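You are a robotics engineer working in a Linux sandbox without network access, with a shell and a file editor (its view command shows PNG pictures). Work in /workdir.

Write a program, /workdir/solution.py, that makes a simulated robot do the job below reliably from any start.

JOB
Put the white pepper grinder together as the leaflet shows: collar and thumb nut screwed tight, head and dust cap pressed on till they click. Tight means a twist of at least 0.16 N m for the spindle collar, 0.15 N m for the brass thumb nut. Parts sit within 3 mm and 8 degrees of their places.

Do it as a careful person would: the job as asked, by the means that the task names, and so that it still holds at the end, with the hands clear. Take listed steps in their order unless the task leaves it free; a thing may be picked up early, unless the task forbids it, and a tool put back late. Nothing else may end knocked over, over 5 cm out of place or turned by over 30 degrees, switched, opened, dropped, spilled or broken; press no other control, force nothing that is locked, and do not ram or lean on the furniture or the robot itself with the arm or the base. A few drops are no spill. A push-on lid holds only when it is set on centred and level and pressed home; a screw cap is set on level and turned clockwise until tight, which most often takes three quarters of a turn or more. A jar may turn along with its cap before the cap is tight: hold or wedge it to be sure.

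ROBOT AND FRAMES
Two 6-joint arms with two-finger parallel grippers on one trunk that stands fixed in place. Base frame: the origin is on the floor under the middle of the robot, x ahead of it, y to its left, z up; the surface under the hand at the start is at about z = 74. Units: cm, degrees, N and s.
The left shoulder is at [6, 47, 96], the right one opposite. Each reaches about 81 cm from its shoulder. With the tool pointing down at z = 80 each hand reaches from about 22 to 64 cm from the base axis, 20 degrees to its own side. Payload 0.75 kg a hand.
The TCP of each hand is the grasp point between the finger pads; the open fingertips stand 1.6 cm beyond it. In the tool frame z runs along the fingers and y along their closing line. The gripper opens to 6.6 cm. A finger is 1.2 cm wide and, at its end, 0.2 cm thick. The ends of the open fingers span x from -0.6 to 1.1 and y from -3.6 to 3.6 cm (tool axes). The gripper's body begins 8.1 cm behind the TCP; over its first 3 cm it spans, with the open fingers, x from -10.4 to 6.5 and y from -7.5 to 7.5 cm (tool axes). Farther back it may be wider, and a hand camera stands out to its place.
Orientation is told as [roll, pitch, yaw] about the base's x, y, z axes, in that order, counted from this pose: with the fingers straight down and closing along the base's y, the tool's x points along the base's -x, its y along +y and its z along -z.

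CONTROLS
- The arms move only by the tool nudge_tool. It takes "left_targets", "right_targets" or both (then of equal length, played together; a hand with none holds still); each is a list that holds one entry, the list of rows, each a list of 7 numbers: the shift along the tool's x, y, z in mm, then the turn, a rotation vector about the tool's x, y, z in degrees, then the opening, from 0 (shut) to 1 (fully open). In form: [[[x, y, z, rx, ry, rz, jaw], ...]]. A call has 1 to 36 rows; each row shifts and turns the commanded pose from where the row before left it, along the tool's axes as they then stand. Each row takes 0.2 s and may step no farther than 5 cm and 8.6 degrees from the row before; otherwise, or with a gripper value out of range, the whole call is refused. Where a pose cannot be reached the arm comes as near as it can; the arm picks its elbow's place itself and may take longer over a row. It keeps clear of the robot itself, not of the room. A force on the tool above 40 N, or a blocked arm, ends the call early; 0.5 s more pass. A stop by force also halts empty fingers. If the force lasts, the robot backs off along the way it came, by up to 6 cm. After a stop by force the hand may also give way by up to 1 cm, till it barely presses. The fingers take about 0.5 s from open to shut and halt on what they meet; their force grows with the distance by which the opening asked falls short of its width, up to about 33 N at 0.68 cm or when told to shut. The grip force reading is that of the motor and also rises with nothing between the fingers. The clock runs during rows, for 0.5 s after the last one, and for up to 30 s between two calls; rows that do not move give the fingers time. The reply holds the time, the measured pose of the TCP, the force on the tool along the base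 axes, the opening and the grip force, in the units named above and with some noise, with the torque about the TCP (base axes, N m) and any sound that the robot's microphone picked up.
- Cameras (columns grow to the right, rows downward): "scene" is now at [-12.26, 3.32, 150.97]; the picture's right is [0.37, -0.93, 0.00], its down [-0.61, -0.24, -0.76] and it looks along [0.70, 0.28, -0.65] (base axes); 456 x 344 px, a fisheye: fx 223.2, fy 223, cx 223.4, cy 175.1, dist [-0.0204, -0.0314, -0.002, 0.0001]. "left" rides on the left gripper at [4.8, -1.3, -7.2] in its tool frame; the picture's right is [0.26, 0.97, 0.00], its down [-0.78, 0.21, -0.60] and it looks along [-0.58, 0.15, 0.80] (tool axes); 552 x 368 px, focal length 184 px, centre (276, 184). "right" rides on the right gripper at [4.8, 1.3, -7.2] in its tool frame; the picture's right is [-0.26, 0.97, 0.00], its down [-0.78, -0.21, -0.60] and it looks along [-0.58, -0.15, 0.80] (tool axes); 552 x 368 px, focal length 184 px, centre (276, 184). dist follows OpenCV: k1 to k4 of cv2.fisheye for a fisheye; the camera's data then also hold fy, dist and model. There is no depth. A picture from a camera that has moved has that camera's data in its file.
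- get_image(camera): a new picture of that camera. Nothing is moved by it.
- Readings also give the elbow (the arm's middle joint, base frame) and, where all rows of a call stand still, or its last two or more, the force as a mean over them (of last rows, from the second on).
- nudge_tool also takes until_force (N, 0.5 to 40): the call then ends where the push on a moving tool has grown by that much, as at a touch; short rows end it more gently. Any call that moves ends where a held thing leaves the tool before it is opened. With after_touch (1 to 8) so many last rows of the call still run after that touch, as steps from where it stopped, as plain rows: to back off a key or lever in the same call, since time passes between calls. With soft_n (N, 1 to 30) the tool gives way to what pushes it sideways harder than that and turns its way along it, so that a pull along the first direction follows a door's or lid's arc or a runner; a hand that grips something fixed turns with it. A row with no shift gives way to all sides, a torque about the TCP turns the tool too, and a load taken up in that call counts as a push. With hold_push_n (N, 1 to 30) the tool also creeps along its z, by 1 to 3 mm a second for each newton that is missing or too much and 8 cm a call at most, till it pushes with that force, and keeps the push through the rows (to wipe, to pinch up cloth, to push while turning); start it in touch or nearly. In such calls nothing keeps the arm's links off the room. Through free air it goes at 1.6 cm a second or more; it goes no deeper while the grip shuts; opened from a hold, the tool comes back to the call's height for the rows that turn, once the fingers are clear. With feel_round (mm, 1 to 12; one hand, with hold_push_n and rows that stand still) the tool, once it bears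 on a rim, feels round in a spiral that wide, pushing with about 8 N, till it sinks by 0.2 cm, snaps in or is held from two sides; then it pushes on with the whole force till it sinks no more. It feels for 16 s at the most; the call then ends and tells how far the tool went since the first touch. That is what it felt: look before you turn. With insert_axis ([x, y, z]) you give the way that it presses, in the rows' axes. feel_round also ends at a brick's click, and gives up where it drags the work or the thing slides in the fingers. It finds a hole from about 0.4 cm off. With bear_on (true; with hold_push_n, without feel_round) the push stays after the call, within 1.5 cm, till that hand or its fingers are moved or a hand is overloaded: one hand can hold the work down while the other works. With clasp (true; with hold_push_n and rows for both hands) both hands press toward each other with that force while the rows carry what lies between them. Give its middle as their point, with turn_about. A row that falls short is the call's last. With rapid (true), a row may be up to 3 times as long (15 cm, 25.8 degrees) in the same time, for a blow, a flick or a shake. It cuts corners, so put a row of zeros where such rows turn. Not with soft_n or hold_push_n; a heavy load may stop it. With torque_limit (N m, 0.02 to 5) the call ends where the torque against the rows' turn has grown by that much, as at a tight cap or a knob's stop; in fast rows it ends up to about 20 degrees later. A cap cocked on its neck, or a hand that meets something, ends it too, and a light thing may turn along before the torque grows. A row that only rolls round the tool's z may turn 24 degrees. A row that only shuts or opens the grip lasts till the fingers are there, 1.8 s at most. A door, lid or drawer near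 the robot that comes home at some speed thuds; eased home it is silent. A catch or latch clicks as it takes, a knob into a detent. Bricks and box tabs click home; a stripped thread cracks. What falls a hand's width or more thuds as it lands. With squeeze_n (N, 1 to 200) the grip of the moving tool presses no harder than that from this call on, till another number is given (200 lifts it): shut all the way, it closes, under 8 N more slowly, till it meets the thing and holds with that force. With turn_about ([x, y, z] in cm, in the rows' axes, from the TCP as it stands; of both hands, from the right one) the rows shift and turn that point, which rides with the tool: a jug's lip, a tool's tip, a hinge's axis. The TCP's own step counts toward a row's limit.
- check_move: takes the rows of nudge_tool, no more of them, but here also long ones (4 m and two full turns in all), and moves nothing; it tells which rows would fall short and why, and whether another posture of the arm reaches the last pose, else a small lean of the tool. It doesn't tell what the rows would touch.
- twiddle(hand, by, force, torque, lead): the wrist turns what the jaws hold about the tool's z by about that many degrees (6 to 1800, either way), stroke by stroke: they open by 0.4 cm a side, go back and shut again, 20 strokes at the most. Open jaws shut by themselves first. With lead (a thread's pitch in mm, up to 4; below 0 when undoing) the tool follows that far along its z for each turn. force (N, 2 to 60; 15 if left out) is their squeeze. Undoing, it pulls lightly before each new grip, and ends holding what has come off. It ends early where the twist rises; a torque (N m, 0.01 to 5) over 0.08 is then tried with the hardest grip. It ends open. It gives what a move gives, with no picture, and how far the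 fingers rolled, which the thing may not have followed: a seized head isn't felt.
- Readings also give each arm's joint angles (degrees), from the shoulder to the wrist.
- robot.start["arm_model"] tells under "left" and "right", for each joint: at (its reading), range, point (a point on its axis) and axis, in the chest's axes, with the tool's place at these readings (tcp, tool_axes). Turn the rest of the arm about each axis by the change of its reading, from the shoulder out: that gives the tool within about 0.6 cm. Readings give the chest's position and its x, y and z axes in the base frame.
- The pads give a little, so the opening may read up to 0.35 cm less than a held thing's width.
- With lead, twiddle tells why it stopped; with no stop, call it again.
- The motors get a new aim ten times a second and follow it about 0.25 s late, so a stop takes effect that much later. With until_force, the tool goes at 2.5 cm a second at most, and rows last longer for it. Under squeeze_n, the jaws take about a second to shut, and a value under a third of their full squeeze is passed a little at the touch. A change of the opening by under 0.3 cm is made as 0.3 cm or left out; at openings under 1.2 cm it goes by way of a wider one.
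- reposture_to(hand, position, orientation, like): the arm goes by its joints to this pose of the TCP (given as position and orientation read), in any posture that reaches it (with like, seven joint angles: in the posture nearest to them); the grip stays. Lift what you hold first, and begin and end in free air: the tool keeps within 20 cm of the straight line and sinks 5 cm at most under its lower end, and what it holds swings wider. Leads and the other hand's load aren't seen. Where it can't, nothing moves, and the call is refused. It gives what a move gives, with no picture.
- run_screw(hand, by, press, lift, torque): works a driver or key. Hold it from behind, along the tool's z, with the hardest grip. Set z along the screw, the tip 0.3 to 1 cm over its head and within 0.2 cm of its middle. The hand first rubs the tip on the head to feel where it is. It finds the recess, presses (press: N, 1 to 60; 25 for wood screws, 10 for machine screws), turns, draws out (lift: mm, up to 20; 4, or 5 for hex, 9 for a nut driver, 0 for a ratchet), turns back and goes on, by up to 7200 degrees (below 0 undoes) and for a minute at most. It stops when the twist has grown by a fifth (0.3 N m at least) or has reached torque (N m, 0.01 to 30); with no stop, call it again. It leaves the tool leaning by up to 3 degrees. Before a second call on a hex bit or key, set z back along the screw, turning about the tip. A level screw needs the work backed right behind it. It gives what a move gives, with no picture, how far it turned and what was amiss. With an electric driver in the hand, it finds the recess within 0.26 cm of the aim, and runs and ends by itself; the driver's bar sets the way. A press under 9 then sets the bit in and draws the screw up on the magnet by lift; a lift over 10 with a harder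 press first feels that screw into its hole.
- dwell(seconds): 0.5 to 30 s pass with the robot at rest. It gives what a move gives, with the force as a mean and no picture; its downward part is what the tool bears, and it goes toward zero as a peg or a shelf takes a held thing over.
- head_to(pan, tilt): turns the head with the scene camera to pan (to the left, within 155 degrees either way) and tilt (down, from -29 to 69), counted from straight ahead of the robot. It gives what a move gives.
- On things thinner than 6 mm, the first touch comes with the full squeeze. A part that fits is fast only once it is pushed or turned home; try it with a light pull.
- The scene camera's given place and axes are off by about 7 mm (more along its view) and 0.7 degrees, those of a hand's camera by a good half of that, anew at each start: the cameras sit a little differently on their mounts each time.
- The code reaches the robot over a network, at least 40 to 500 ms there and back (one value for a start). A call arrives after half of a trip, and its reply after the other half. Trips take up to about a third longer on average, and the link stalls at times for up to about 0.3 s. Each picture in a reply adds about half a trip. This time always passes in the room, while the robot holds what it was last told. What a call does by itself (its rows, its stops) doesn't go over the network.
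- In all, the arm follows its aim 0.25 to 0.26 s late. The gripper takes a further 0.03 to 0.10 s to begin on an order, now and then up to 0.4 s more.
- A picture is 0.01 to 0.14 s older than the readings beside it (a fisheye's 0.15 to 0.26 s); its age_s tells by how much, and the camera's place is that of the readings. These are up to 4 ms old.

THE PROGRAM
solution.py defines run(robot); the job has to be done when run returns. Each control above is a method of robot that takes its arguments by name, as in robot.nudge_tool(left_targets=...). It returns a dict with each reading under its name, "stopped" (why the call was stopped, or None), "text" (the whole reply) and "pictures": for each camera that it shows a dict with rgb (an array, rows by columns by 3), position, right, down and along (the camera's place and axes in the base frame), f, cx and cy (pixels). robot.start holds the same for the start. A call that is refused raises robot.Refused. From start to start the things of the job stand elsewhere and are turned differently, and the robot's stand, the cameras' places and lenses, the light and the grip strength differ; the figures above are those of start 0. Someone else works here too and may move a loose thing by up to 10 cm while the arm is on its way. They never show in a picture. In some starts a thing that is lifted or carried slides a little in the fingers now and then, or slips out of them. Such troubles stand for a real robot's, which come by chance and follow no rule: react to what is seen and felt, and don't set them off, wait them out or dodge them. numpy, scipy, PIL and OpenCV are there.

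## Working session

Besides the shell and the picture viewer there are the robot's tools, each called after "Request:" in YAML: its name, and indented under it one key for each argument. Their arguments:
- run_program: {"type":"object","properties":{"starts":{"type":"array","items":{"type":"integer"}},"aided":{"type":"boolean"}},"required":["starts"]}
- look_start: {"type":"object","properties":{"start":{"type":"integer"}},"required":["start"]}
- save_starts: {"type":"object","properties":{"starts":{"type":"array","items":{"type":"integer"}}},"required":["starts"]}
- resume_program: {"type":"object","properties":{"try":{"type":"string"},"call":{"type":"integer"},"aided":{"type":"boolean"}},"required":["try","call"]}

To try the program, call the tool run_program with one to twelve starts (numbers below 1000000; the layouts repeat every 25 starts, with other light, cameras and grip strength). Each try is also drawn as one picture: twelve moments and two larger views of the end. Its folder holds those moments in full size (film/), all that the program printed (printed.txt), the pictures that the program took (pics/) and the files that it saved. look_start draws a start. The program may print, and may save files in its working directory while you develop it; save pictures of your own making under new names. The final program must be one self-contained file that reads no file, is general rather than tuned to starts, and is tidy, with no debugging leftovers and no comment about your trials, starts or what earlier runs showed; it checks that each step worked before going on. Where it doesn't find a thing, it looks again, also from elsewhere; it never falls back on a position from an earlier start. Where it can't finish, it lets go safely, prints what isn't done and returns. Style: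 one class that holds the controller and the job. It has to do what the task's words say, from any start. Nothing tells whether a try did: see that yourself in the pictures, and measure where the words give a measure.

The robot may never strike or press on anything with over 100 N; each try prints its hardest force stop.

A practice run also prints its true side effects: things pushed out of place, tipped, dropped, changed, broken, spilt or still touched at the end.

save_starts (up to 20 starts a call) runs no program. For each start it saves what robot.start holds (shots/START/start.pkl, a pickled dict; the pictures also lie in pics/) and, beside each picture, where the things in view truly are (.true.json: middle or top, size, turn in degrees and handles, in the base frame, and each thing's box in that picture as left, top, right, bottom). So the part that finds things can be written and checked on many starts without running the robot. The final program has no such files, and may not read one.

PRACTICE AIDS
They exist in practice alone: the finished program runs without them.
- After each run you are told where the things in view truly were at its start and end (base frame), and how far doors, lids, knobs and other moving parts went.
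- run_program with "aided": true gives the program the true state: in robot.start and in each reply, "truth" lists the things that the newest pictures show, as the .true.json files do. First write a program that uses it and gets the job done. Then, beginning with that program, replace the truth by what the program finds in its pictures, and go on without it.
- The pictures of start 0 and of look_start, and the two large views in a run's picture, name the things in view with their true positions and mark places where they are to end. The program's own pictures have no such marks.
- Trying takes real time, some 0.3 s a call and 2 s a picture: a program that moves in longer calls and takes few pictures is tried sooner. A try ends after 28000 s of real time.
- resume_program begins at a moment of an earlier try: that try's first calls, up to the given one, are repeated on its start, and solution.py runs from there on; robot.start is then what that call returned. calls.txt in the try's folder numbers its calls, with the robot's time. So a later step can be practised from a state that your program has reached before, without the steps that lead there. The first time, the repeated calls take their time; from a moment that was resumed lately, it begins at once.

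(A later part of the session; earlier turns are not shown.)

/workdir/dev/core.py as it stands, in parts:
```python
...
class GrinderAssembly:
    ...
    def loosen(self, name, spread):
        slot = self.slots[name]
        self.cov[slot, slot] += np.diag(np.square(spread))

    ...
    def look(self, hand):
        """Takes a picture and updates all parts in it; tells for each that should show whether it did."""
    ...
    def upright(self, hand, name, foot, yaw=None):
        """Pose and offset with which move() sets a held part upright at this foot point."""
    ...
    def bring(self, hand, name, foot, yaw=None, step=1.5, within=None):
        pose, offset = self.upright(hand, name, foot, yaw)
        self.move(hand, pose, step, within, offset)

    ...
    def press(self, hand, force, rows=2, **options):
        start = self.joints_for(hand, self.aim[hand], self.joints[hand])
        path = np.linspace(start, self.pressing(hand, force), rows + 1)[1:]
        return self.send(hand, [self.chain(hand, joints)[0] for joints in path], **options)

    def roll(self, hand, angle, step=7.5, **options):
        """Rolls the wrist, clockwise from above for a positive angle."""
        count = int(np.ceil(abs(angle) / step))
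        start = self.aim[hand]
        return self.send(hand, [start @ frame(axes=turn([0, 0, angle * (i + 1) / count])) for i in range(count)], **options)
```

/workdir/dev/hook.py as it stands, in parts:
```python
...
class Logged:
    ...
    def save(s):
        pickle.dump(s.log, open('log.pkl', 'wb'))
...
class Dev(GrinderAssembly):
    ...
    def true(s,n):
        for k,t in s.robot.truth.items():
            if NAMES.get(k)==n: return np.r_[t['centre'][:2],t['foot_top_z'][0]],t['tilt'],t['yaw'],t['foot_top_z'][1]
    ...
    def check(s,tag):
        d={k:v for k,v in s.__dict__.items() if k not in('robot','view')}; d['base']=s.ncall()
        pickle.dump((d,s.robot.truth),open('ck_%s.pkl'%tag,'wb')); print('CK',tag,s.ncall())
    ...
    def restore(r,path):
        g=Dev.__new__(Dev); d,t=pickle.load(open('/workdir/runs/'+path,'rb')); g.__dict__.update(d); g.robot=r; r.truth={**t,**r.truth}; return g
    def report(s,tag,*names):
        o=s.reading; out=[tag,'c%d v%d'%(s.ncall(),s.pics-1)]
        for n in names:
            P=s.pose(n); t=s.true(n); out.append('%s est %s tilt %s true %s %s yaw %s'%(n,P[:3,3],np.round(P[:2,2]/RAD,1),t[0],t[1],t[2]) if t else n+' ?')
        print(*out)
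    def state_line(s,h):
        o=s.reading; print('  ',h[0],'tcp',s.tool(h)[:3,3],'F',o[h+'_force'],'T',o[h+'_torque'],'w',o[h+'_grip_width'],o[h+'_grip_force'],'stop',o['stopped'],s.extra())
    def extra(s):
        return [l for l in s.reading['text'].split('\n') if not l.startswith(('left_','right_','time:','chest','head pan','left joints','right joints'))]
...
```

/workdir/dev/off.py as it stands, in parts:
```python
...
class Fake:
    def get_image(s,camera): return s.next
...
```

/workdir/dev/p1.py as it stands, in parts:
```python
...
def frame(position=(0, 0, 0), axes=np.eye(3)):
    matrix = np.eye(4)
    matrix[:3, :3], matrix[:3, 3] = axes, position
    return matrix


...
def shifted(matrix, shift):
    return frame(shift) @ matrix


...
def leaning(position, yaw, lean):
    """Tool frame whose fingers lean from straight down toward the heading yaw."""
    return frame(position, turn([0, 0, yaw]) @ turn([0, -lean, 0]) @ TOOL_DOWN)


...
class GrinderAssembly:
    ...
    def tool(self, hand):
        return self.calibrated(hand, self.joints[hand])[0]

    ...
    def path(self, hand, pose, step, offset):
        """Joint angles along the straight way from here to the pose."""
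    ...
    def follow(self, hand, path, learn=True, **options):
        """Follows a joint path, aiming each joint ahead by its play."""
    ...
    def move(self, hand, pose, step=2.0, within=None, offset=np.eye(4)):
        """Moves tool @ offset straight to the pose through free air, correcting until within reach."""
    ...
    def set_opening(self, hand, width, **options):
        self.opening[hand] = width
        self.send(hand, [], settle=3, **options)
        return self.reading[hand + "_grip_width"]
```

```bash
cd /workdir && cat dev/p3.py dev/build.py dev/hook.py
```

```text
    def look(self, hand):
        """Takes a picture and updates all parts in it; tells for each that should show whether it did."""
        view = self.picture(hand)
        eye = self.camera(hand)[0][:3, 3]
        order = sorted(self.parent, key=lambda name: (name in ("jar", "spring"), np.linalg.norm(self.pose(name)[:3, 3] - eye)))
        found = {}
        for name in order:
            if np.linalg.norm(self.pose(name)[:3, 3] - eye) > 36:
                continue
            fit = self.measure(view, name)
            if fit:
                found[name] = fit["quality"] > 0.38 and fit["surprise"] < 25
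                if found[name]:
                    self.absorb(*fit["update"])
                view.setdefault("fits", {})[name] = fit
        self.view = view
        return found

    # --------------------------------------------------------------- handling

    def grip_frame(self, name, yaw, lean, foot=None, tips=None):
        """Tool frame that holds a part which stands upright with its foot at this point."""
        _, height, behind = GRIPS[name]
        foot = self.pose(name)[:3, 3] if foot is None else foot
        height = (tips or height) + behind * np.cos(lean * RAD) + 0.5 * np.sin(lean * RAD)
        return leaning(foot + [0, 0, height], yaw, lean) @ frame([-PAD_MIDDLE, 0, behind - FINGERTIP])

    def surface(self, name):
        angles = np.linspace(0, 2 * np.pi, 12, endpoint=False)
        return carry(self.pose(name), [(r * np.cos(a), r * np.sin(a), z) for r, z in SHAPES[name]["outline"] for a in angles])

    def clearance(self, tool, opening, names, fingers=True):
        """Least distance from the hand to the given parts, and from its body to the trays' rims."""
        boxes = np.array(BODY_BOXES, float)
        lowest = tool[2, 3] + np.minimum(boxes[:, 0] * tool[2, :3], boxes[:, 1] * tool[2, :3]).sum(1).min()
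        if fingers:
            finger = np.array(FINGER_BOXES) + [0, opening / 2, 0]
            boxes = np.vstack([boxes, finger, finger * [1, -1, 1]])
        if not names:
            return lowest - TRAY_RIM
        points = carry(inverse(tool), np.vstack([self.surface(name) for name in names]))[:, None]
        outside = np.abs(points - boxes.mean(1)) - np.abs(boxes[:, 1] - boxes[:, 0]) / 2
        distance = np.linalg.norm(outside.clip(0), axis=2) + outside.max(2).clip(None, 0)
        return min(distance.min(), lowest - TRAY_RIM)

    def posture(self, hand, tool):
        """Joint angles for a tool frame, if the arm takes it without stretching out."""
        heading = self.heading(hand, tool[:3, 3])
        joints = self.solve(hand, tool, np.array([-heading, 25, 85, 0, 45, 0]))
        return joints if joints is not None and joints[2] > 36 else None

    def choose_grip(self, hand, name, leans, opening):
        """Heading and lean at which the hand reaches a part with most room."""
        foot = self.pose(name)[:3, 3]
        others = [other for other in self.parent if other != name and self.parent[other] is None]
        options = []
        for rank, lean in enumerate(leans):
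            for swing in (0, 15, -15, 30, -30, 45, -45, 60, -60):
                yaw = self.heading(hand, foot) + swing
                tool = self.grip_frame(name, yaw, lean)
                room = min(self.clearance(shifted(tool, [0, 0, rise]), opening, others) for rise in (0, 2, 4))
                room = min(room, self.clearance(tool, opening, [name], fingers=False) + 0.5)
                options.append((abs(swing) / 60 + 0.3 * rank - 2 * min(room, 1.2), room, yaw, lean, tool))
        for _, room, yaw, lean, tool in sorted(options, key=lambda option: option[0]):
            if room > 0 and all(self.posture(hand, shifted(tool, [0, 0, rise])) is not None for rise in (0, 6)):
                return yaw, lean
        raise Trouble(f"the {hand} hand has no way to take the {name}")

    def hold(self, hand, name):
        """Ties a part that has just been gripped to the tool, centred between the fingers."""
        tool, part = self.tool(hand), self.pose(name)
        axis = unit(part[:3, 2] - tool[:3, 1] * (part[:3, 2] @ tool[:3, 1]))
        height = (tool[:3, 3] - part[:3, 3]) @ part[:3, 2]
        gripped = carry(part, [0, 0, height])
        gripped -= tool[:3, 1] * ((gripped - tool[:3, 3]) @ tool[:3, 1])
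        axes = np.c_[np.cross(tool[:3, 1], axis), tool[:3, 1], axis]
        self.assume(name, frame(gripped - height * axis, axes), [0.15, 0.05, 0.15, 1.0, 3.0, 0], hand)

    def pick(self, hand, name, leans, squeeze=200):
        width = GRIPS[name][0]
        opening = min(FULL_OPENING, width + 2.0)
        yaw, lean = self.choose_grip(hand, name, leans, opening)
        self.opening[hand] = opening
        for rise, step in ((7, 2.0), (2.5, 1.0), (0, 0.4)):
            tool = self.grip_frame(name, yaw, lean)
            away = -tool[:3, 2] if name == "jar" else np.array([0, 0, 1])
            self.move(hand, shifted(tool, rise * away), step, within=0.15 if rise == 0 else 0.4)
            self.look(hand)
        measured = self.set_opening(hand, 0, squeeze_n=squeeze)
        self.hold(hand, name)
        return measured

    def upright(self, hand, name, foot, yaw=None):
        """Pose and offset with which move() sets a held part upright at this foot point."""
        offset = inverse(self.tool(hand)) @ self.pose(name)
        if yaw is None:
            across = self.tool(hand)[:3, 1]
            yaw = np.arctan2(-across[0], across[1]) / RAD
        across = offset[:3, :3].T @ [0, 1, 0]
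        offset = offset @ frame(axes=turn([0, 0, np.arctan2(-across[0], across[1]) / RAD]))
        return frame(foot, turn([0, 0, yaw])), offset

    def bring(self, hand, name, foot, yaw=None, step=1.5, within=None):
        pose, offset = self.upright(hand, name, foot, yaw)
        self.move(hand, pose, step, within, offset)

    def sync(self, hand):
        """Makes the commanded pose the one that is read."""
        self.aim[hand] = self.read_pose(hand)
        self.call("reposture_to", hand=hand, position=self.reading[hand + "_position"],
                  orientation=self.reading[hand + "_orientation"], like=self.reading[hand + "_joint angles"])

    def pressing(self, hand, force):
        """Joint aims that keep the hand where it is and press straight down with this force."""
        tool, per_joint, _ = self.calibrated(hand, self.joints[hand])
        levers = -(per_joint[2] + np.cross(per_joint[3:].T, tool[:3, 3])[:, 2]) / RAD / 100
        middle, half = self.play[hand]
        aimed = self.joints[hand] - middle + force * levers / STIFFNESS
        aimed[1] += half[1] * np.sign(force)
        return aimed

    def press(self, hand, force, rows=2, **options):
        start = self.joints_for(hand, self.aim[hand], self.joints[hand])
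        path = np.linspace(start, self.pressing(hand, force), rows + 1)[1:]
        return self.send(hand, [self.chain(hand, joints)[0] for joints in path], **options)

    def roll(self, hand, angle, step=7.5, **options):
        """Rolls the wrist, clockwise from above for a positive angle."""
        count = int(np.ceil(abs(angle) / step))
        start = self.aim[hand]
        return self.send(hand, [start @ frame(axes=turn([0, 0, angle * (i + 1) / count])) for i in range(count)], **options)
import sys,os
D='/workdir/dev/'
rd=lambda n: open(D+n+'.py').read()
core=rd('p1').replace('#@SHAPES\n',rd('p0')+'\n')+''.join(rd(p) for p in ('p2','p3','p4') if os.path.exists(D+p+'.py'))
open(D+'core.py','w').write(core)
if len(sys.argv)>1:
    open('/workdir/solution.py','w').write(core+(rd('tail') if sys.argv[1]=='final' else rd('hook')+''.join(rd(a) for a in sys.argv[1:])))

import pickle, time
np.set_printoptions(precision=2, suppress=True, linewidth=200)
class Logged:
    def __init__(s, robot):
        s.r = robot; s.start = robot.start; s.Refused = robot.Refused; s.log = [('start', {}, robot.start)]; s.truth = {}; s.note(robot.start)
    def note(s, o):
        for t in o.get('truth') or []: s.truth[t['name']] = t
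    def __getattr__(s, n):
        def f(**k):
            o = getattr(s.r, n)(**k); s.log.append((n, k, o)); s.note(o); return o
        return f
    def save(s):
        pickle.dump(s.log, open('log.pkl', 'wb'))
NAMES={'spindle collar':'collar','ring burr':'ring','cone burr':'cone','coil spring':'spring','grinder head':'head','brass thumb nut':'nut','dust cap':'cap','white pepper jar':'jar'}
class Dev(GrinderAssembly):
    pics=0; base=0
    def true(s,n):
        for k,t in s.robot.truth.items():
            if NAMES.get(k)==n: return np.r_[t['centre'][:2],t['foot_top_z'][0]],t['tilt'],t['yaw'],t['foot_top_z'][1]
    def look(s,hand):
        f=super().look(hand); v=s.view; s.shot(v); return f
    def shot(s,v):
        sc=2; im=cv2.resize(np.clip(v['rgb'],0,255).astype('u1')[...,::-1],None,fx=sc,fy=sc,interpolation=cv2.INTER_CUBIC)
        for n in s.parent:
            if np.linalg.norm(s.relation(v['hand'],n)[0][:3,3])>36: continue
            X,_=s.edges(v,n,s.pose(n))
            if len(X):
                for u in (project(v,carry(s.relation(v['hand'],n)[0],X))[0]+.5)*sc: im[int(u[1]),int(u[0])]=(0,255,255)
        im=im[::-1,::-1].copy()
        txt='%d %s c%d '%(s.pics,v['hand'],s.ncall())+' '.join('%s %.2f/%.0f'%(n,f['quality'],f['surprise']) for n,f in v.get('fits',{}).items())
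        cv2.putText(im,txt,(160,190),0,.55,(0,255,0),1); cv2.imwrite('v%03d.jpg'%s.pics,im,[cv2.IMWRITE_JPEG_QUALITY,93]); s.pics+=1
    def ncall(s): return s.base+len(s.robot.log)-1
    def check(s,tag):
        d={k:v for k,v in s.__dict__.items() if k not in('robot','view')}; d['base']=s.ncall()
        pickle.dump((d,s.robot.truth),open('ck_%s.pkl'%tag,'wb')); print('CK',tag,s.ncall())
    @staticmethod
    def restore(r,path):
        g=Dev.__new__(Dev); d,t=pickle.load(open('/workdir/runs/'+path,'rb')); g.__dict__.update(d); g.robot=r; r.truth={**t,**r.truth}; return g
    def report(s,tag,*names):
        o=s.reading; out=[tag,'c%d v%d'%(s.ncall(),s.pics-1)]
        for n in names:
            P=s.pose(n); t=s.true(n); out.append('%s est %s tilt %s true %s %s yaw %s'%(n,P[:3,3],np.round(P[:2,2]/RAD,1),t[0],t[1],t[2]) if t else n+' ?')
        print(*out)
    def state_line(s,h):
        o=s.reading; print('  ',h[0],'tcp',s.tool(h)[:3,3],'F',o[h+'_force'],'T',o[h+'_torque'],'w',o[h+'_grip_width'],o[h+'_grip_force'],'stop',o['stopped'],s.extra())
    def extra(s):
        return [l for l in s.reading['text'].split('\n') if not l.startswith(('left_','right_','time:','chest','head pan','left joints','right joints'))]
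    def survey(s):
        for h in HANDS: s.sync(h)
        for h in HANDS: s.move(h,leaning([47,24*SIDE[h],94],0,20))
        s.robot.get_image(camera='scene')
        for h in HANDS:
            s.calibrate_mount(s.picture(h))
        for h in HANDS:
            for p,yaw,lean in (([47,24,94],0,20),([48,14,90],-30,10),([52,32,89],-15,30)):
                s.move(h,leaning([p[0],p[1]*SIDE[h],p[2]],yaw*SIDE[h],lean)); s.picture(h)
                for n in SHAPES:
                    if n not in s.parent and s.true(n): s.assume(n,frame(s.true(n)[0]),[.04,.04,.02,.1,.1,0])
                s.look(h)
            s.move(h,leaning([42,28*SIDE[h],93],0,15))
```

```bash
cd /workdir && cat dev/x3.py dev/x4.py dev/off.py dev/vm.py
```

```text
def run(robot):
    r = Logged(robot); g = Dev(r)
    try:
        g.survey(); g.check('survey')
        h='left' if g.pose('jar')[1,3]>0 else 'right'
        print(h,g.choose_grip(h,'jar',(45,50,40,55),6.6),g.pick(h,'jar',(45,50,40,55))); g.state_line(h)
        foot=g.pose('jar')[:3,3]; g.bring(h,'jar',foot+[0,0,2.2],step=.5,within=.4); g.look(h); g.report('lift','jar')
        g.bring(h,'jar',np.r_[42,foot[1],76.2],g.heading(h,[42,foot[1]])); g.look(h); g.report('via','jar')
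        g.bring(h,'jar',WORK_SPOT+[0,0,1.2],g.heading(h,WORK_SPOT),within=.2); g.look(h); g.report('over','jar'); print(g.joints[h])
        g.bring(h,'jar',WORK_SPOT+[0,0,-.4],step=.25); g.look(h); g.report('down','jar'); g.state_line(h)
        P=g.pose('jar'); g.set_opening(h,6.6); g.assume('jar',frame(np.r_[P[:2,3],TABLE]),[.2,.2,.02,.1,.1,0]); g.look(h); g.report('open','jar')
        g.move(h,g.tool(h)@frame([0,0,-8]),1.); g.look(h); g.report('back','jar')
        g.move(h,leaning([40,22*SIDE[h],92],0,15)); g.check('jar')
        h='left'; print(g.choose_grip(h,'collar',(0,),6.6),g.pick(h,'collar',(0,))); g.state_line(h)
        foot=g.pose('collar')[:3,3]; g.bring(h,'collar',foot+[0,0,3],step=.6); g.look(h); g.report('lift','collar')
        g.bring(h,'collar',np.r_[42,12,85.5]); g.look(h); g.report('via','collar','jar')
        g.bring(h,'collar',g.pose('jar')[:3,3]+[0,0,11],g.heading(h,WORK_SPOT),within=.15); g.look(h); g.report('over','collar','jar'); g.check('collar')
    finally: r.save()
def run(robot):
    r = Logged(robot); g = Dev.restore(r,'012_start1/ck_over.pkl'); h='left'
    try:
        J=g.pose('jar')[:3,3]
        pose,off=g.upright(h,'collar',J+[0,0,8.9]); g.follow(h,g.path(h,pose,.3,off),learn=False); g.look('right'); g.report('on','collar'); g.state_line(h)
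        for stroke in range(3):
            if stroke==0: g.press(h,0); g.set_opening(h,6.6)
            P=g.tool(h); g.roll(h,g.joints[h][5]-150); T=g.tool(h); c=g.true('collar')[0]
            g.move(h,frame(c+[0,0,2.0],T[:3,:3])@frame([-.1,0,0]),.4,within=.1); g.press(h,0)
            g.set_opening(h,0); g.press(h,8); g.state_line(h)
            for i in range(10):
                st=g.roll(h,20,torque_limit=.3); o=g.reading; r.get_image(camera='right'); c=g.true('collar'); j=g.true('jar')
                print('J6 %.0f'%g.joints[h][5],'z %.2f'%g.tool(h)[2,3],'T',o[h+'_torque'][2],'F',o[h+'_force'],'collar',*c[:3],'jar',*j[:3],st,g.extra())
                if st: return
            g.press(h,0); g.set_opening(h,6.6)
    finally: r.save()
import sys,pickle,time,os; sys.path.insert(0,'/workdir/dev'); os.system('python /workdir/dev/build.py')
from core import *
np.set_printoptions(precision=2, suppress=True, linewidth=200)
NAMES={'spindle collar':'collar','ring burr':'ring','cone burr':'cone','coil spring':'spring','grinder head':'head','brass thumb nut':'nut','dust cap':'cap','white pepper jar':'jar'}
class Fake:
    def get_image(s,camera): return s.next
def replay(run):
    L=pickle.load(open(run+'/log.pkl','rb')); f=Fake(); f.start=L[0][2]; g=GrinderAssembly(f); T={}
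    for n,k,o in L:
        for t in o.get('truth') or []:
            if t['name'] in NAMES: T.setdefault(NAMES[t['name']],np.r_[t['centre'][:2],t['foot_top_z'][0]])
    def gen():
        for n,k,o in L[1:]:
            if n=='get_image':
                f.next=o
                if k['camera']!='scene': yield g.picture(k['camera'])
            elif 'left_position' in o:
                g.reading=o
                for h in HANDS: g.joints[h]=g.read_joints(h,g.read_pose(h))
    return g,T,gen()
def draw(g,v,sc=2,names=None):
    im=cv2.resize(np.clip(v['rgb'],0,255).astype('u1')[...,::-1],None,fx=sc,fy=sc,interpolation=cv2.INTER_CUBIC)
    for n in names or g.parent:
        X,_=g.edges(v,n,g.pose(n))
        if len(X):
            for u in (project(v,carry(g.relation(v['hand'],n)[0],X))[0]+.5)*sc: im[int(u[1]),int(u[0])]=(0,255,255)
    return im[::-1,::-1].copy()
def save(ims,cols,f='/tmp/m.png'):
    ims=list(ims)
    while len(ims)%cols: ims.append(ims[0]*0)
    cv2.imwrite(f,np.vstack([np.hstack(ims[i:i+cols]) for i in range(0,len(ims),cols)]))
import cv2,sys,numpy as np
# vm.py run cols scale idx...
run,cols,sc=sys.argv[1],int(sys.argv[2]),float(sys.argv[3]); ims=[]
for i in sys.argv[4:]:
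    im=cv2.imread('/workdir/runs/%s/v%03d.jpg'%(run,int(i)))[170:,150:1000]; ims.append(cv2.resize(im,None,fx=sc,fy=sc,interpolation=cv2.INTER_AREA) if sc!=1 else im)
while len(ims)%cols: ims.append(ims[0]*0)
cv2.imwrite('/tmp/m.png',np.vstack([np.hstack(ims[i:i+cols]) for i in range(0,len(ims),cols)]))
```

View /workdir/start0/pics/000_scene.png

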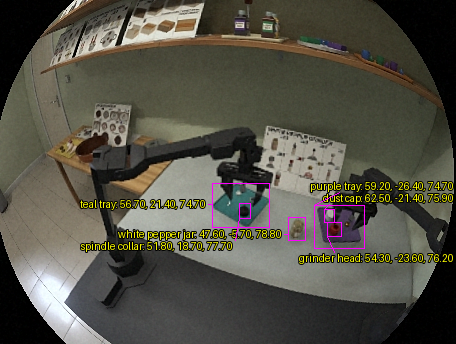

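```bash
cd /workdir; ls runs/012_start1 runs/013_start1; cat runs/013_start1/printed.txt | head -60; cat runs/012_start1/printed.txt; cat shots/1/pics/*scene*.true.json | head -c 5000
```

```text
runs/012_start1:
calls.txt
ck_on.pkl
ck_over.pkl
film
film.png
log.pkl
pics
printed.txt
solution.py
v021.jpg
v022.jpg
v023.jpg
v024.jpg
v025.jpg
v026.jpg
v027.jpg
v028.jpg
v029.jpg
v030.jpg
v031.jpg

runs/013_start1:
calls.txt
film
film.png
log.pkl
pics
printed.txt
solution.py
v024.jpg
on c77 v24 collar est [32.86  0.33 83.19] tilt [-0.1  0.2] true [32.8  0.4 83.1] 0 yaw 61.0
   l tcp [33.06 -0.   85.29] F [1.7, -1.6, 6.9] T [0.37, 0.13, -0.03] w 4.86 33.4 stop None []
   l tcp [32.87  0.63 85.  ] F [-5.7, 9.9, 12.4] T [-0.26, -0.35, -0.01] w 4.86 33.5 stop None []
J6 130 z 84.98 T 0.05 F [1.6, -2.8, 14.9] collar [32.8  0.5 83.1] 0 42.0 jar [32.8  0.5 74. ] 0 -111.0 None []
J6 110 z 84.96 T 0.03 F [-2.7, 6.1, 11.2] collar [32.7  0.6 83.1] 0 21.0 jar [32.7  0.5 74. ] 0 -113.0 None []
J6 90 z 84.94 T 0.08 F [-1.5, 3.7, 11.1] collar [32.6  0.6 83.1] 0 2.0 jar [32.6  0.6 74. ] 0 -113.0 None []
J6 69 z 84.91 T 0.02 F [2.1, -2.0, 12.9] collar [32.5  0.6 83.1] 0 -19.0 jar [32.5  0.6 74. ] 0 -115.0 None []
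J6 50 z 84.90 T 0.08 F [1.3, -3.3, 13.2] collar [32.5  0.7 83. ] 0 -38.0 jar [32.5  0.6 74. ] 0 -116.0 None []
J6 29 z 84.87 T 0.01 F [0.3, -2.5, 12.4] collar [32.4  0.7 83. ] 0 -59.0 jar [32.4  0.7 74. ] 0 -117.0 None []
J6 10 z 84.86 T 0.07 F [3.4, -8.1, 15.2] collar [32.4  0.8 83. ] 1 -79.0 jar [32.4  0.7 74. ] 1 -118.0 None []
J6 -10 z 84.84 T 0.06 F [1.2, -5.4, 12.8] collar [32.4  0.8 83. ] 1 -99.0 jar [32.4  0.7 74. ] 1 -118.0 None []
J6 -30 z 84.82 T 0.1 F [-3.3, 2.4, 12.4] collar [32.4  0.9 82.9] 1 -119.0 jar [32.3  0.9 74. ] 0 -122.0 None []
J6 -51 z 84.75 T -0.03 F [-1.4, -4.1, 14.8] collar [32.3  0.8 82.9] 0 -139.0 jar [32.3  0.8 74. ] 0 -123.0 None []
   l tcp [32.3   0.92 84.92] F [5.5, -7.7, 17.6] T [0.18, 0.0, -0.04] w 4.89 33.1 stop None []
J6 130 z 84.90 T 0.07 F [-1.9, 3.7, 13.3] collar [32.2  0.9 82.9] 0 -159.0 jar [32.2  0.9 74. ] 0 -123.0 None []
J6 110 z 84.86 T 0.06 F [-3.3, 7.5, 12.4] collar [32.2  0.9 82.9] 0 -179.0 jar [32.2  0.9 74. ] 0 -123.0 None []
J6 90 z 84.84 T 0.02 F [-4.0, 6.3, 13.0] collar [32.2  0.9 82.9] 0 161.0 jar [32.2  0.9 74. ] 0 -124.0 None []
J6 70 z 84.82 T 0.06 F [-3.0, 5.1, 11.5] collar [32.1  1.  82.8] 0 141.0 jar [32.2  0.9 74. ] 0 -124.0 None []
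J6 50 z 84.78 T 0.01 F [-2.4, 4.2, 11.1] collar [32.1  1.  82.8] 0 121.0 jar [32.1  1.  74. ] 0 -125.0 None []
J6 30 z 84.75 T 0.06 F [2.7, -3.0, 13.7] collar [32.   1.  82.8] 0 101.0 jar [32.  1. 74.] 0 -127.0 None []
J6 10 z 84.75 T 0.02 F [-0.7, -0.4, 11.8] collar [32.   1.1 82.8] 0 81.0 jar [32.   1.1 74. ] 0 -127.0 None []
J6 -10 z 84.70 T 0.08 F [-3.9, 4.9, 10.5] collar [31.9  1.2 82.8] 0 61.0 jar [31.9  1.1 74. ] 0 -129.0 None []
J6 -30 z 84.68 T 0.02 F [-3.2, 2.4, 12.1] collar [31.9  1.2 82.7] 0 41.0 jar [31.9  1.1 74. ] 0 -130.0 None []
J6 -50 z 84.68 T 0.09 F [-4.1, 5.6, 10.8] collar [32.   1.2 82.7] 0 21.0 jar [31.9  1.2 74. ] 0 -130.0 None []
   l tcp [31.79  1.48 84.29] F [2.9, -2.4, 12.8] T [0.18, 0.29, 0.01] w 4.89 32.6 stop None []
J6 130 z 84.26 T -0.02 F [-3.7, 7.7, 12.6] collar [31.7  1.3 82.7] 0 1.0 jar [31.7  1.2 74. ] 0 -130.0 None []
J6 110 z 84.22 T 0.02 F [-3.0, 7.8, 9.4] collar [31.6  1.3 82.7] 0 -18.0 jar [31.6  1.2 74. ] 0 -132.0 None []
J6 90 z 84.19 T 0.02 F [-1.4, 2.4, 12.3] collar [31.5  1.3 82.6] 0 -38.0 jar [31.6  1.3 74. ] 0 -134.0 None []
J6 70 z 84.17 T 0.01 F [6.5, -12.7, 15.2] collar [31.4  1.4 82.6] 0 -58.0 jar [31.4  1.3 74. ] 0 -138.0 None []
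J6 50 z 84.16 T 0.06 F [1.4, -3.9, 12.2] collar [31.3  1.5 82.6] 1 -78.0 jar [31.3  1.4 74. ] 1 -140.0 None []
J6 30 z 84.15 T -0.01 F [-0.5, -1.8, 14.4] collar [31.2  1.7 82.6] 1 -98.0 jar [31.1  1.6 74. ] 1 -146.0 None []
J6 10 z 84.12 T 0.01 F [-3.1, 1.1, 12.6] collar [31.2  1.8 82.6] 1 -119.0 jar [31.1  1.7 74. ] 1 -149.0 None []
J6 -10 z 84.12 T 0.02 F [-1.7, 0.1, 13.3] collar [31.2  1.8 82.5] 1 -139.0 jar [31.1  1.8 74. ] 1 -150.0 None []
J6 -30 z 84.08 T 0.03 F [-0.7, -1.1, 11.2] collar [31.3  1.8 82.5] 1 -159.0 jar [31.1  1.8 74. ] 1 -150.0 None []
J6 -50 z 84.06 T 0.07 F [-0.8, -1.2, 11.1] collar [31.4  1.8 82.5] 1 -179.0 jar [31.2  1.8 74. ] 1 -153.0 None []
mon c71 v21 collar est [33.15 -0.34 85.21] tilt [ 0.2 -0.4] true [33.1 -0.3 85.1] 1 yaw 61.0 jar est [32.91  0.39 74.  ] tilt [ 0. -0.] true [32.9  0.4 74. ] 0 yaw -111.0
over c75 v23 collar est [32.86  0.52 84.2 ] tilt [ 0.1 -0.2] true [32.8  0.6 84.1] 0 yaw 61.0 jar est [32.91  0.39 74.  ] tilt [ 0. -0.] true [32.9  0.4 74. ] 0 yaw -111.0
CK over 75
z9.6 c77 v24 collar est [32.85  0.4  83.65] tilt [-0.  0.] true [32.8  0.5 83.6] 0 yaw 61.0
   l tcp [33.05  0.06 85.75] F [0.3, -0.6, 3.6] T [0.25, 0.06, -0.04] w 4.86 33.2 stop None []
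z9.0 c79 v25 collar est [32.97  0.46 83.16] tilt [0.1 0.1] true [32.9  0.6 83.1] 0 yaw 61.0
   l tcp [33.16  0.12 85.25] F [-1.2, -0.8, 6.6] T [0.38, 0.02, -0.04] w 4.86 33.2 stop None []
z8.4 c81 v26 collar est [33.07  0.27 83.19] tilt [-0.2  0.5] true [33.   0.4 83.1] 1 yaw 61.0
   l tcp [33.26 -0.05 85.29] F [3.7, -3.6, 14.5] T [0.37, 0.22, -0.01] w 4.86 32.9 stop None []
z7.8 c83 v27 collar est [33.12  0.19 83.17] tilt [-0.6  1.2] true [33.1  0.3 83.1] 1 yaw 61.0
   l tcp [33.28 -0.1  85.27] F [4.4, -6.5, 18.0] T [0.38, 0.21, -0.02] w 4.86 32.9 stop None []
z7.2 c85 v28 collar est [33.2  -0.01 83.17] tilt [-0.9  1.7] true [33.2  0.  83.1] 2 yaw 61.0
   l tcp [33.36 -0.28 85.28] F [1.6, -2.6, 20.7] T [0.39, 0.16, -0.06] w 4.86 32.8 stop None []
z6.6 c87 v29 collar est [33.34 -0.32 83.16] tilt [-1.6  2.6] true [33.3 -0.3 83. ] 4 yaw 61.0
   l tcp [33.47 -0.56 85.27] F [-4.6, 8.4, 20.8] T [-0.1, -0.19, -0.01] w 4.86 32.7 stop None []
CK on 87
   l tcp [33.58 -0.81 83.58] F [2.0, -2.8, 3.0] T [-0.01, 0.03, 0.05] w 6.6 0.0 stop None ['fingers rolled: 169.0', 'strokes: 5']
tw c89 v29 collar est [33.84 -1.1  81.49] tilt [-1.  -0.6] true [33.8 -0.6 83. ] 0 yaw -109.0 jar est [32.92  0.38 74.  ] tilt [ 0. -0.] true [33.8 -0.6 74. ] 0 yaw -142.0
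   l tcp [33.58 -0.81 83.58] F [2.0, -2.8, 3.0] T [-0.01, 0.03, 0.05] w 6.6 0.0 stop None ['fingers rolled: 169.0', 'strokes: 5']
{"time_s": 0.0, "things": [{"name": "white pepper jar", "centre": [52.8, 5.3, 78.8], "size": [5.0, 5.0, 9.7], "yaw": -92.0, "tilt": 0, "foot_top_z": [74.0, 83.7], "box": [171, 143, 185, 163]}, {"name": "coil spring", "centre": [52.2, 25.5, 74.9], "size": [1.3, 1.3, 1.0], "yaw": 89.0, "tilt": 0, "foot_top_z": [74.4, 75.4]}, {"name": "cone burr", "centre": [60.2, 25.3, 75.2], "size": [2.2, 2.2, 1.6], "yaw": 89.0, "tilt": 0, "foot_top_z": [74.4, 76.0]}, {"name": "ring burr", "centre": [60.0, 16.8, 75.5], "size": [3.5, 3.5, 2.2], "yaw": 89.0, "tilt": 0, "foot_top_z": [74.4, 76.6]}, {"name": "spindle collar", "centre": [52.0, 17.0, 77.7], "size": [5.0, 5.0, 6.7], "yaw": 89.0, "tilt": 0, "foot_top_z": [74.4, 81.1], "box": [148, 153, 159, 168]}, {"name": "grinder head", "centre": [51.5, -21.2, 76.2], "size": [5.0, 5.0, 3.6], "yaw": 89.0, "tilt": 0, "foot_top_z": [74.4, 78.0], "box": [233, 146, 244, 158]}, {"name": "brass thumb nut", "centre": [55.4, -29.8, 75.1], "size": [2.4, 2.4, 1.5], "yaw": 89.0, "tilt": 0, "foot_top_z": [74.4, 75.9]}, {"name": "dust cap", "centre": [60.0, -21.4, 75.9], "size": [5.2, 5.2, 3.1], "yaw": 89.0, "tilt": 0, "foot_top_z": [74.4, 77.5], "box": [229, 132, 240, 144]}, {"name": "purple tray", "centre": [55.5, -25.3, 74.7], "size": [20.0, 20.0, 1.4], "yaw": -91.0, "tilt": 0, "foot_top_z": [74.0, 75.4], "box": [222, 129, 270, 165]}]}
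```

```bash
cd /workdir && python dev/vm.py 012_start1 2 0.8 21 23 25 30 && cp /tmp/m.png /tmp/m1.png && ls runs/009_start25 runs/011_start1 && python dev/vm.py 011_start1 2 0.8 0 2 3 5
```

```text
runs/009_start25:
calls.txt
film
film.png
log.pkl
pics
printed.txt
solution.py

runs/011_start1:
calls.txt
ck_collar.pkl
ck_jar.pkl
ck_survey.pkl
film
film.png
log.pkl
pics
printed.txt
solution.py
v000.jpg
v001.jpg
v002.jpg
v003.jpg
v004.jpg
v005.jpg
v006.jpg
v007.jpg
v008.jpg
v009.jpg
v010.jpg
v011.jpg
v012.jpg
v013.jpg
v014.jpg
v015.jpg
v016.jpg
v017.jpg
v018.jpg
v019.jpg
v020.jpg
```

View /tmp/m1.png

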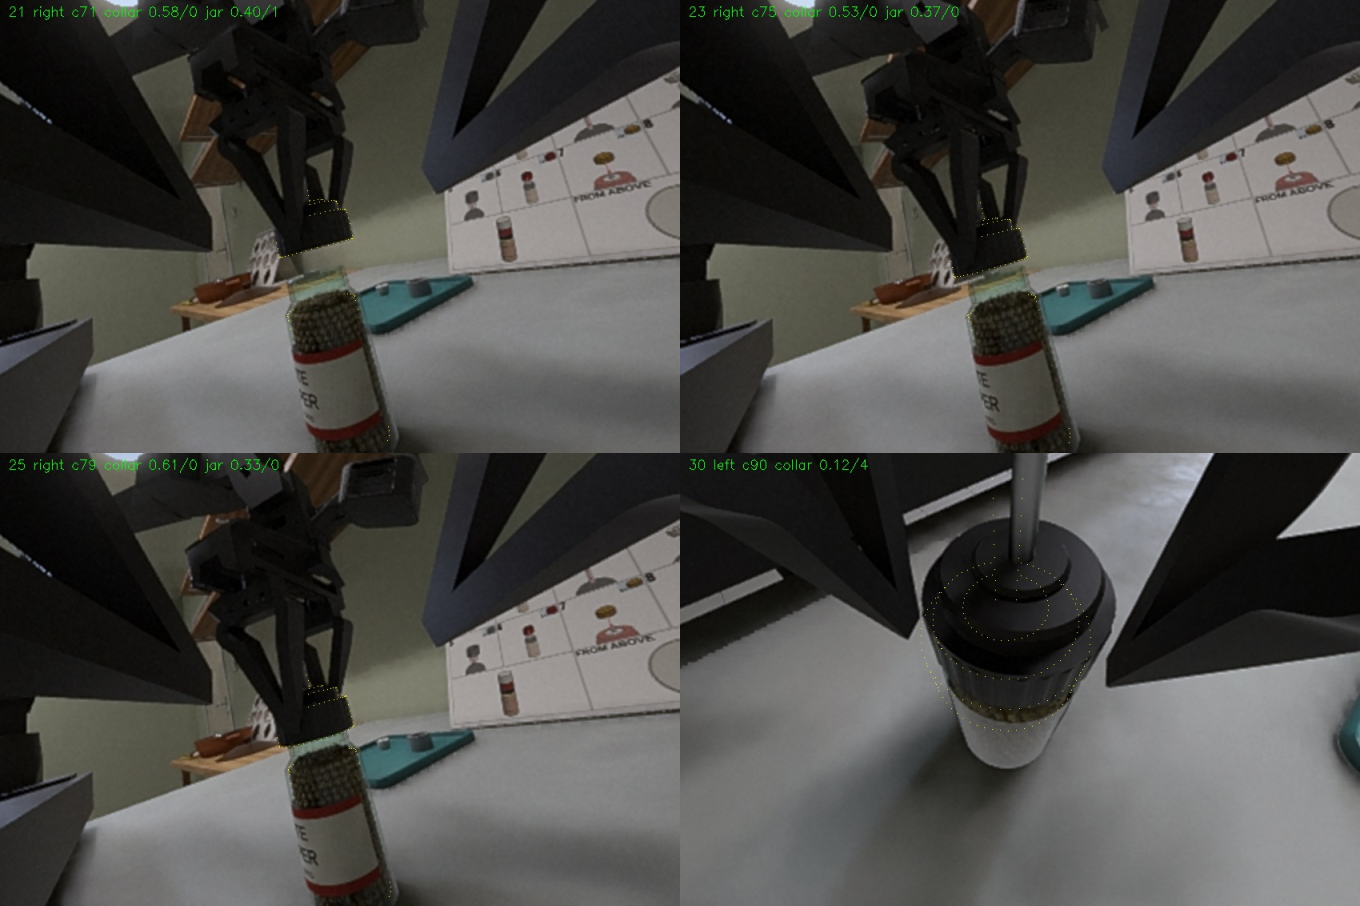

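View /tmp/m.png

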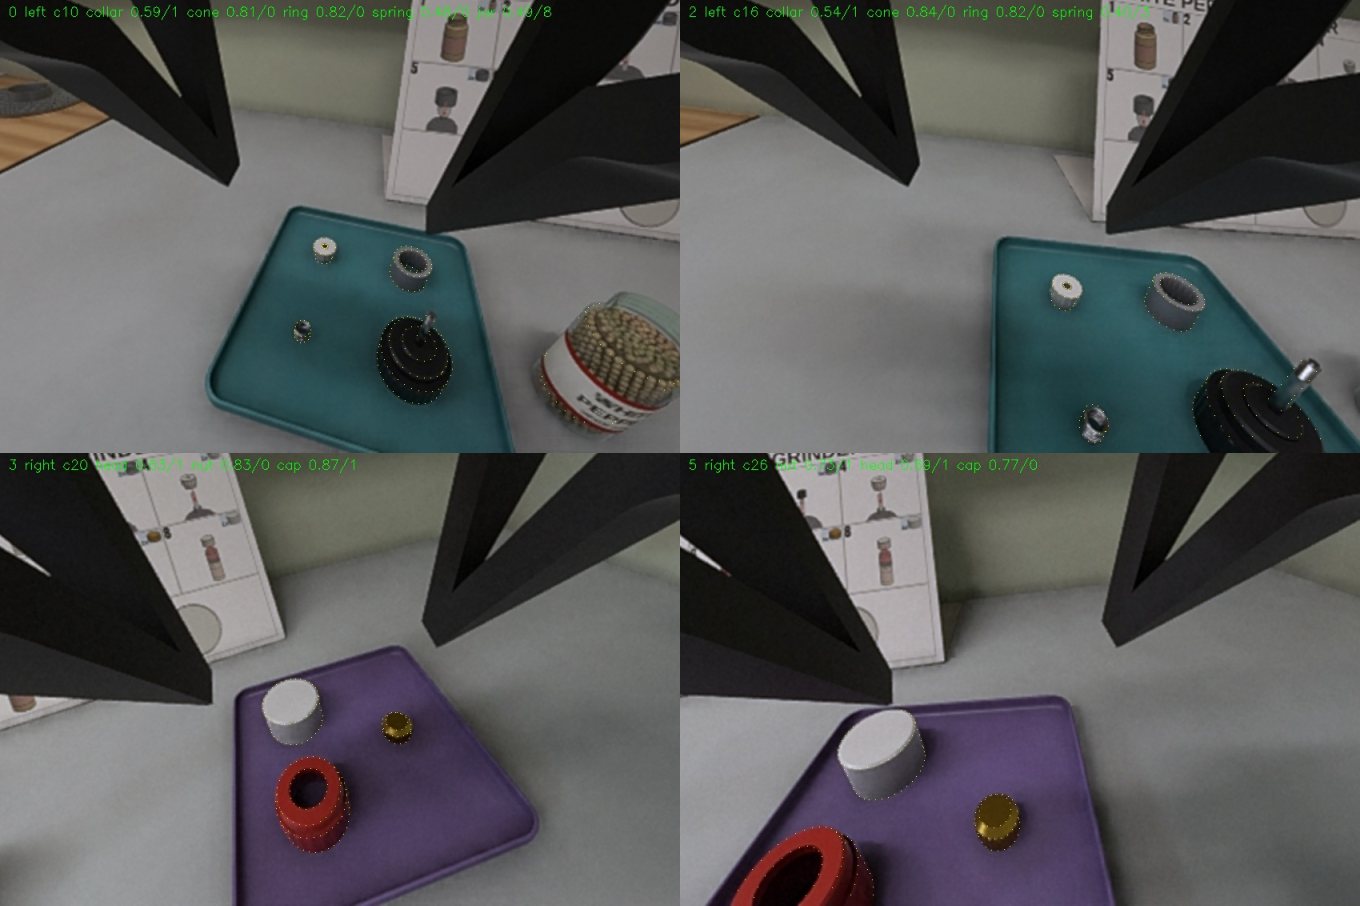

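```bash
cd /workdir && cat > dev/x5.py <<'E'
def run(robot):
    r = Logged(robot); g = Dev.restore(r,'012_start1/ck_over.pkl'); h='left'; k='right'
    try:
        J=g.pose('jar')[:3,3]
        H=leaning(J+[0,0,6.3],75,85)@frame([0,0,-.9])
        g.move(k,shifted(H@frame([0,0,-8]),[0,0,2]),1.5,within=.3); g.look(k); g.state_line(k); print(g.joints[k])
        g.move(k,shifted(H@frame([0,0,-4]),[0,0,.3]),.7,within=.2); g.look(k); g.state_line(k)
        J=g.pose('jar')[:3,3]; H=leaning(J+[0,0,6.3],75,85)@frame([0,0,-.9])
        g.move(k,H,.5,within=.12); g.look(k); g.state_line(k); g.report('pre','jar','collar')
        g.set_opening(k,0); g.loosen('jar',[.1,.1,0,.3,.3,0]); g.look(k); g.state_line(k); g.report('held','jar','collar'); print(g.joints[k])
        J=g.pose('jar')[:3,3]
        g.bring(h,'collar',J+[0,0,10.2],yaw=100,within=.1); g.look(k); g.report('over','jar','collar'); g.state_line(h); print(g.joints[h])
        J=g.pose('jar')[:3,3]
        pose,off=g.upright(h,'collar',J+[0,0,8.9]); g.follow(h,g.path(h,pose,.3,off),learn=False); g.look(k); g.report('on','collar'); g.state_line(h)
        g.check('on')
        for stroke in range(8):
            if stroke:
                g.roll(h,g.joints[h][5]-160); T=g.tool(h); c=g.true('collar')[0]
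                g.move(h,frame(c+[0,0,2.0],T[:3,:3])@frame([-.1,0,0]),.4,within=.1); g.press(h,0)
                g.set_opening(h,0)
            g.press(h,5); 
            for i in range(4):
                st=g.roll(h,35,step=5,torque_limit=.3); o=g.reading; r.get_image(camera='right'); c=g.true('collar'); j=g.true('jar')
                print('J6 %.0f'%g.joints[h][5],'z %.2f'%g.tool(h)[2,3],'T',o[h+'_torque'][2],o[k+'_torque'][2],'F',o[h+'_force'],'c',*c[:3],'j',*j[1:3],st,g.extra())
                if st: g.check('stop'); return
            g.press(h,0); g.set_opening(h,6.6); g.check('s%d'%stroke)
    finally: r.save()
E
python dev/build.py x5
```

```text
(no output)
```

Request:
resume_program:
  try: "012_start1"
  call: 75
  aided: true

```text
start 1: the program ran to its end; ended at 260 s after 103 calls; force stops 0; side effects: grinder jar is still touched; grinder collar is still touched; picture: runs/014_start1/film.png
truly, at the start (base frame, cm): white pepper jar middle [52.8, 5.3, 78.8], turned -92.0 degrees; coil spring middle [52.2, 25.5, 74.9], turned 89.0 degrees; cone burr middle [60.2, 25.3, 75.2], turned 89.0 degrees; ring burr middle [60.0, 16.8, 75.5], turned 89.0 degrees; spindle collar middle [52.0, 17.0, 77.7], turned 89.0 degrees; grinder head middle [51.5, -21.2, 76.2], turned 89.0 degrees; brass thumb nut middle [55.4, -29.8, 75.1], turned 89.0 degrees; dust cap middle [60.0, -21.4, 75.9], turned 89.0 degrees; purple tray middle [55.5, -25.3, 74.7], turned -91.0 degrees
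truly, at the end (base frame, cm): white pepper jar middle [32.4, 0.6, 79.1], turned -112.0 degrees; cone burr middle [60.2, 25.3, 75.2], turned 89.0 degrees; ring burr middle [60.0, 16.8, 75.5], turned 89.0 degrees; spindle collar middle [32.5, 0.7, 85.9], turned -138.0 degrees; grinder head middle [51.5, -21.2, 76.2], turned 89.0 degrees; brass thumb nut middle [55.4, -29.8, 75.1], turned 89.0 degrees; dust cap middle [60.0, -21.4, 75.9], turned 89.0 degrees; teal tray middle [56.1, 20.9, 74.7], turned -91.0 degrees; purple tray middle [55.5, -25.3, 74.7], turned -91.0 degrees
 [-0.2, -0.16, -0.03] w 4.86 32.9 stop None []
[ 59.32  41.05  64.55   2.    74.07 160.42]
on c90 v29 collar est [32.81  0.32 83.26] tilt [0.  0.3] true [32.7  0.6 83.2] 1 yaw -139.0
   l tcp [32.74  0.72 85.36] F [0.6, -1.9, 7.4] T [0.34, 0.11, -0.08] w 4.86 32.8 stop None []
CK on 90
J6 126 z 85.21 T 0.11 -0.06 F [-2.6, 3.1, 6.6] c [32.6  0.6 83.1] 1 -174.0 j 1 -111.0 None []
J6 91 z 85.17 T 0.07 -0.1 F [-4.6, 9.7, 4.5] c [32.4  0.7 83.1] 1 152.0 j 1 -111.0 None []
J6 56 z 85.13 T 0.1 -0.08 F [-3.8, 5.0, 5.4] c [32.2  0.7 83. ] 1 116.0 j 1 -111.0 None []
J6 21 z 85.09 T 0.07 -0.07 F [-1.9, -0.5, 5.1] c [32.1  0.8 83. ] 1 81.0 j 1 -111.0 None []
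CK s0 101
J6 125 z 85.15 T 0.03 -0.01 F [-0.3, -0.9, 8.6] c [32.5  0.6 83. ] 1 46.0 j 1 -111.0 None []
J6 90 z 85.07 T 0.08 -0.11 F [-5.4, 9.5, 6.7] c [32.4  0.7 82.9] 1 11.0 j 1 -111.0 None []
J6 55 z 84.98 T 0.05 -0.14 F [-1.7, 1.3, 6.1] c [32.3  0.7 82.9] 1 -24.0 j 1 -111.0 None []
J6 20 z 84.94 T 0.09 -0.08 F [-2.4, 1.4, 6.3] c [32.2  0.8 82.8] 1 -59.0 j 1 -111.0 None []
CK s1 119
J6 125 z 84.77 T 0.04 -0.08 F [-2.5, 5.1, 5.8] c [32.4  0.7 83. ] 1 -95.0 j 1 -111.0 None []
J6 90 z 84.69 T 0.1 -0.07 F [-0.5, 0.1, 6.8] c [32.2  0.8 82.9] 1 -129.0 j 1 -111.0 None []
J6 55 z 84.62 T 0.07 -0.1 F [-1.2, -0.7, 6.2] c [32.1  0.8 82.9] 1 -164.0 j 1 -111.0 None []
J6 20 z 84.59 T 0.07 -0.02 F [-4.8, 4.8, 5.6] c [32.1  0.9 82.8] 1 160.0 j 1 -111.0 None []
CK s2 135
J6 125 z 85.11 T 0.05 -0.06 F [-4.1, 7.4, 5.0] c [32.5  0.8 82.8] 2 125.0 j 2 -112.0 None []
J6 90 z 85.06 T 0.09 -0.06 F [-4.6, 7.2, 5.6] c [32.4  0.8 82.8] 1 90.0 j 1 -112.0 None []
J6 55 z 84.94 T 0.08 -0.1 F [-4.2, 6.6, 5.4] c [32.3  0.8 82.7] 1 55.0 j 1 -111.0 None []
J6 20 z 84.91 T 0.11 -0.12 F [-5.3, 7.5, 4.4] c [32.2  0.8 82.7] 1 20.0 j 1 -111.0 None []
CK s3 153
J6 125 z 84.76 T 0.04 -0.1 F [-1.4, 0.8, 7.5] c [32.4  0.8 82.7] 1 -15.0 j 1 -112.0 None []
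J6 90 z 84.56 T 0.09 -0.14 F [-1.4, 3.3, 4.2] c [32.3  0.8 82.5] 1 -50.0 j 1 -112.0 None []
J6 55 z 84.57 T 0.1 -0.12 F [-1.3, -0.2, 5.4] c [32.2  0.8 82.5] 1 -85.0 j 1 -111.0 None []
J6 21 z 84.52 T 0.22 -0.14 F [-2.1, -1.2, 5.4] c [32.1  0.9 82.5] 1 -120.0 j 1 -111.0 None []
CK s4 169
J6 138 z 84.50 T -0.32 0.24 F [2.3, -1.2, 0.5] c [32.5  0.7 82.5] 1 -138.0 j 1 -112.0 stopped in row 6 (left hand): the torque grew by the amount asked; the commanded pose is now the measured one ['stopped in row 6 (left hand): the torque grew by the amount asked; the commanded pose is now the measured one']
CK stop 178
```

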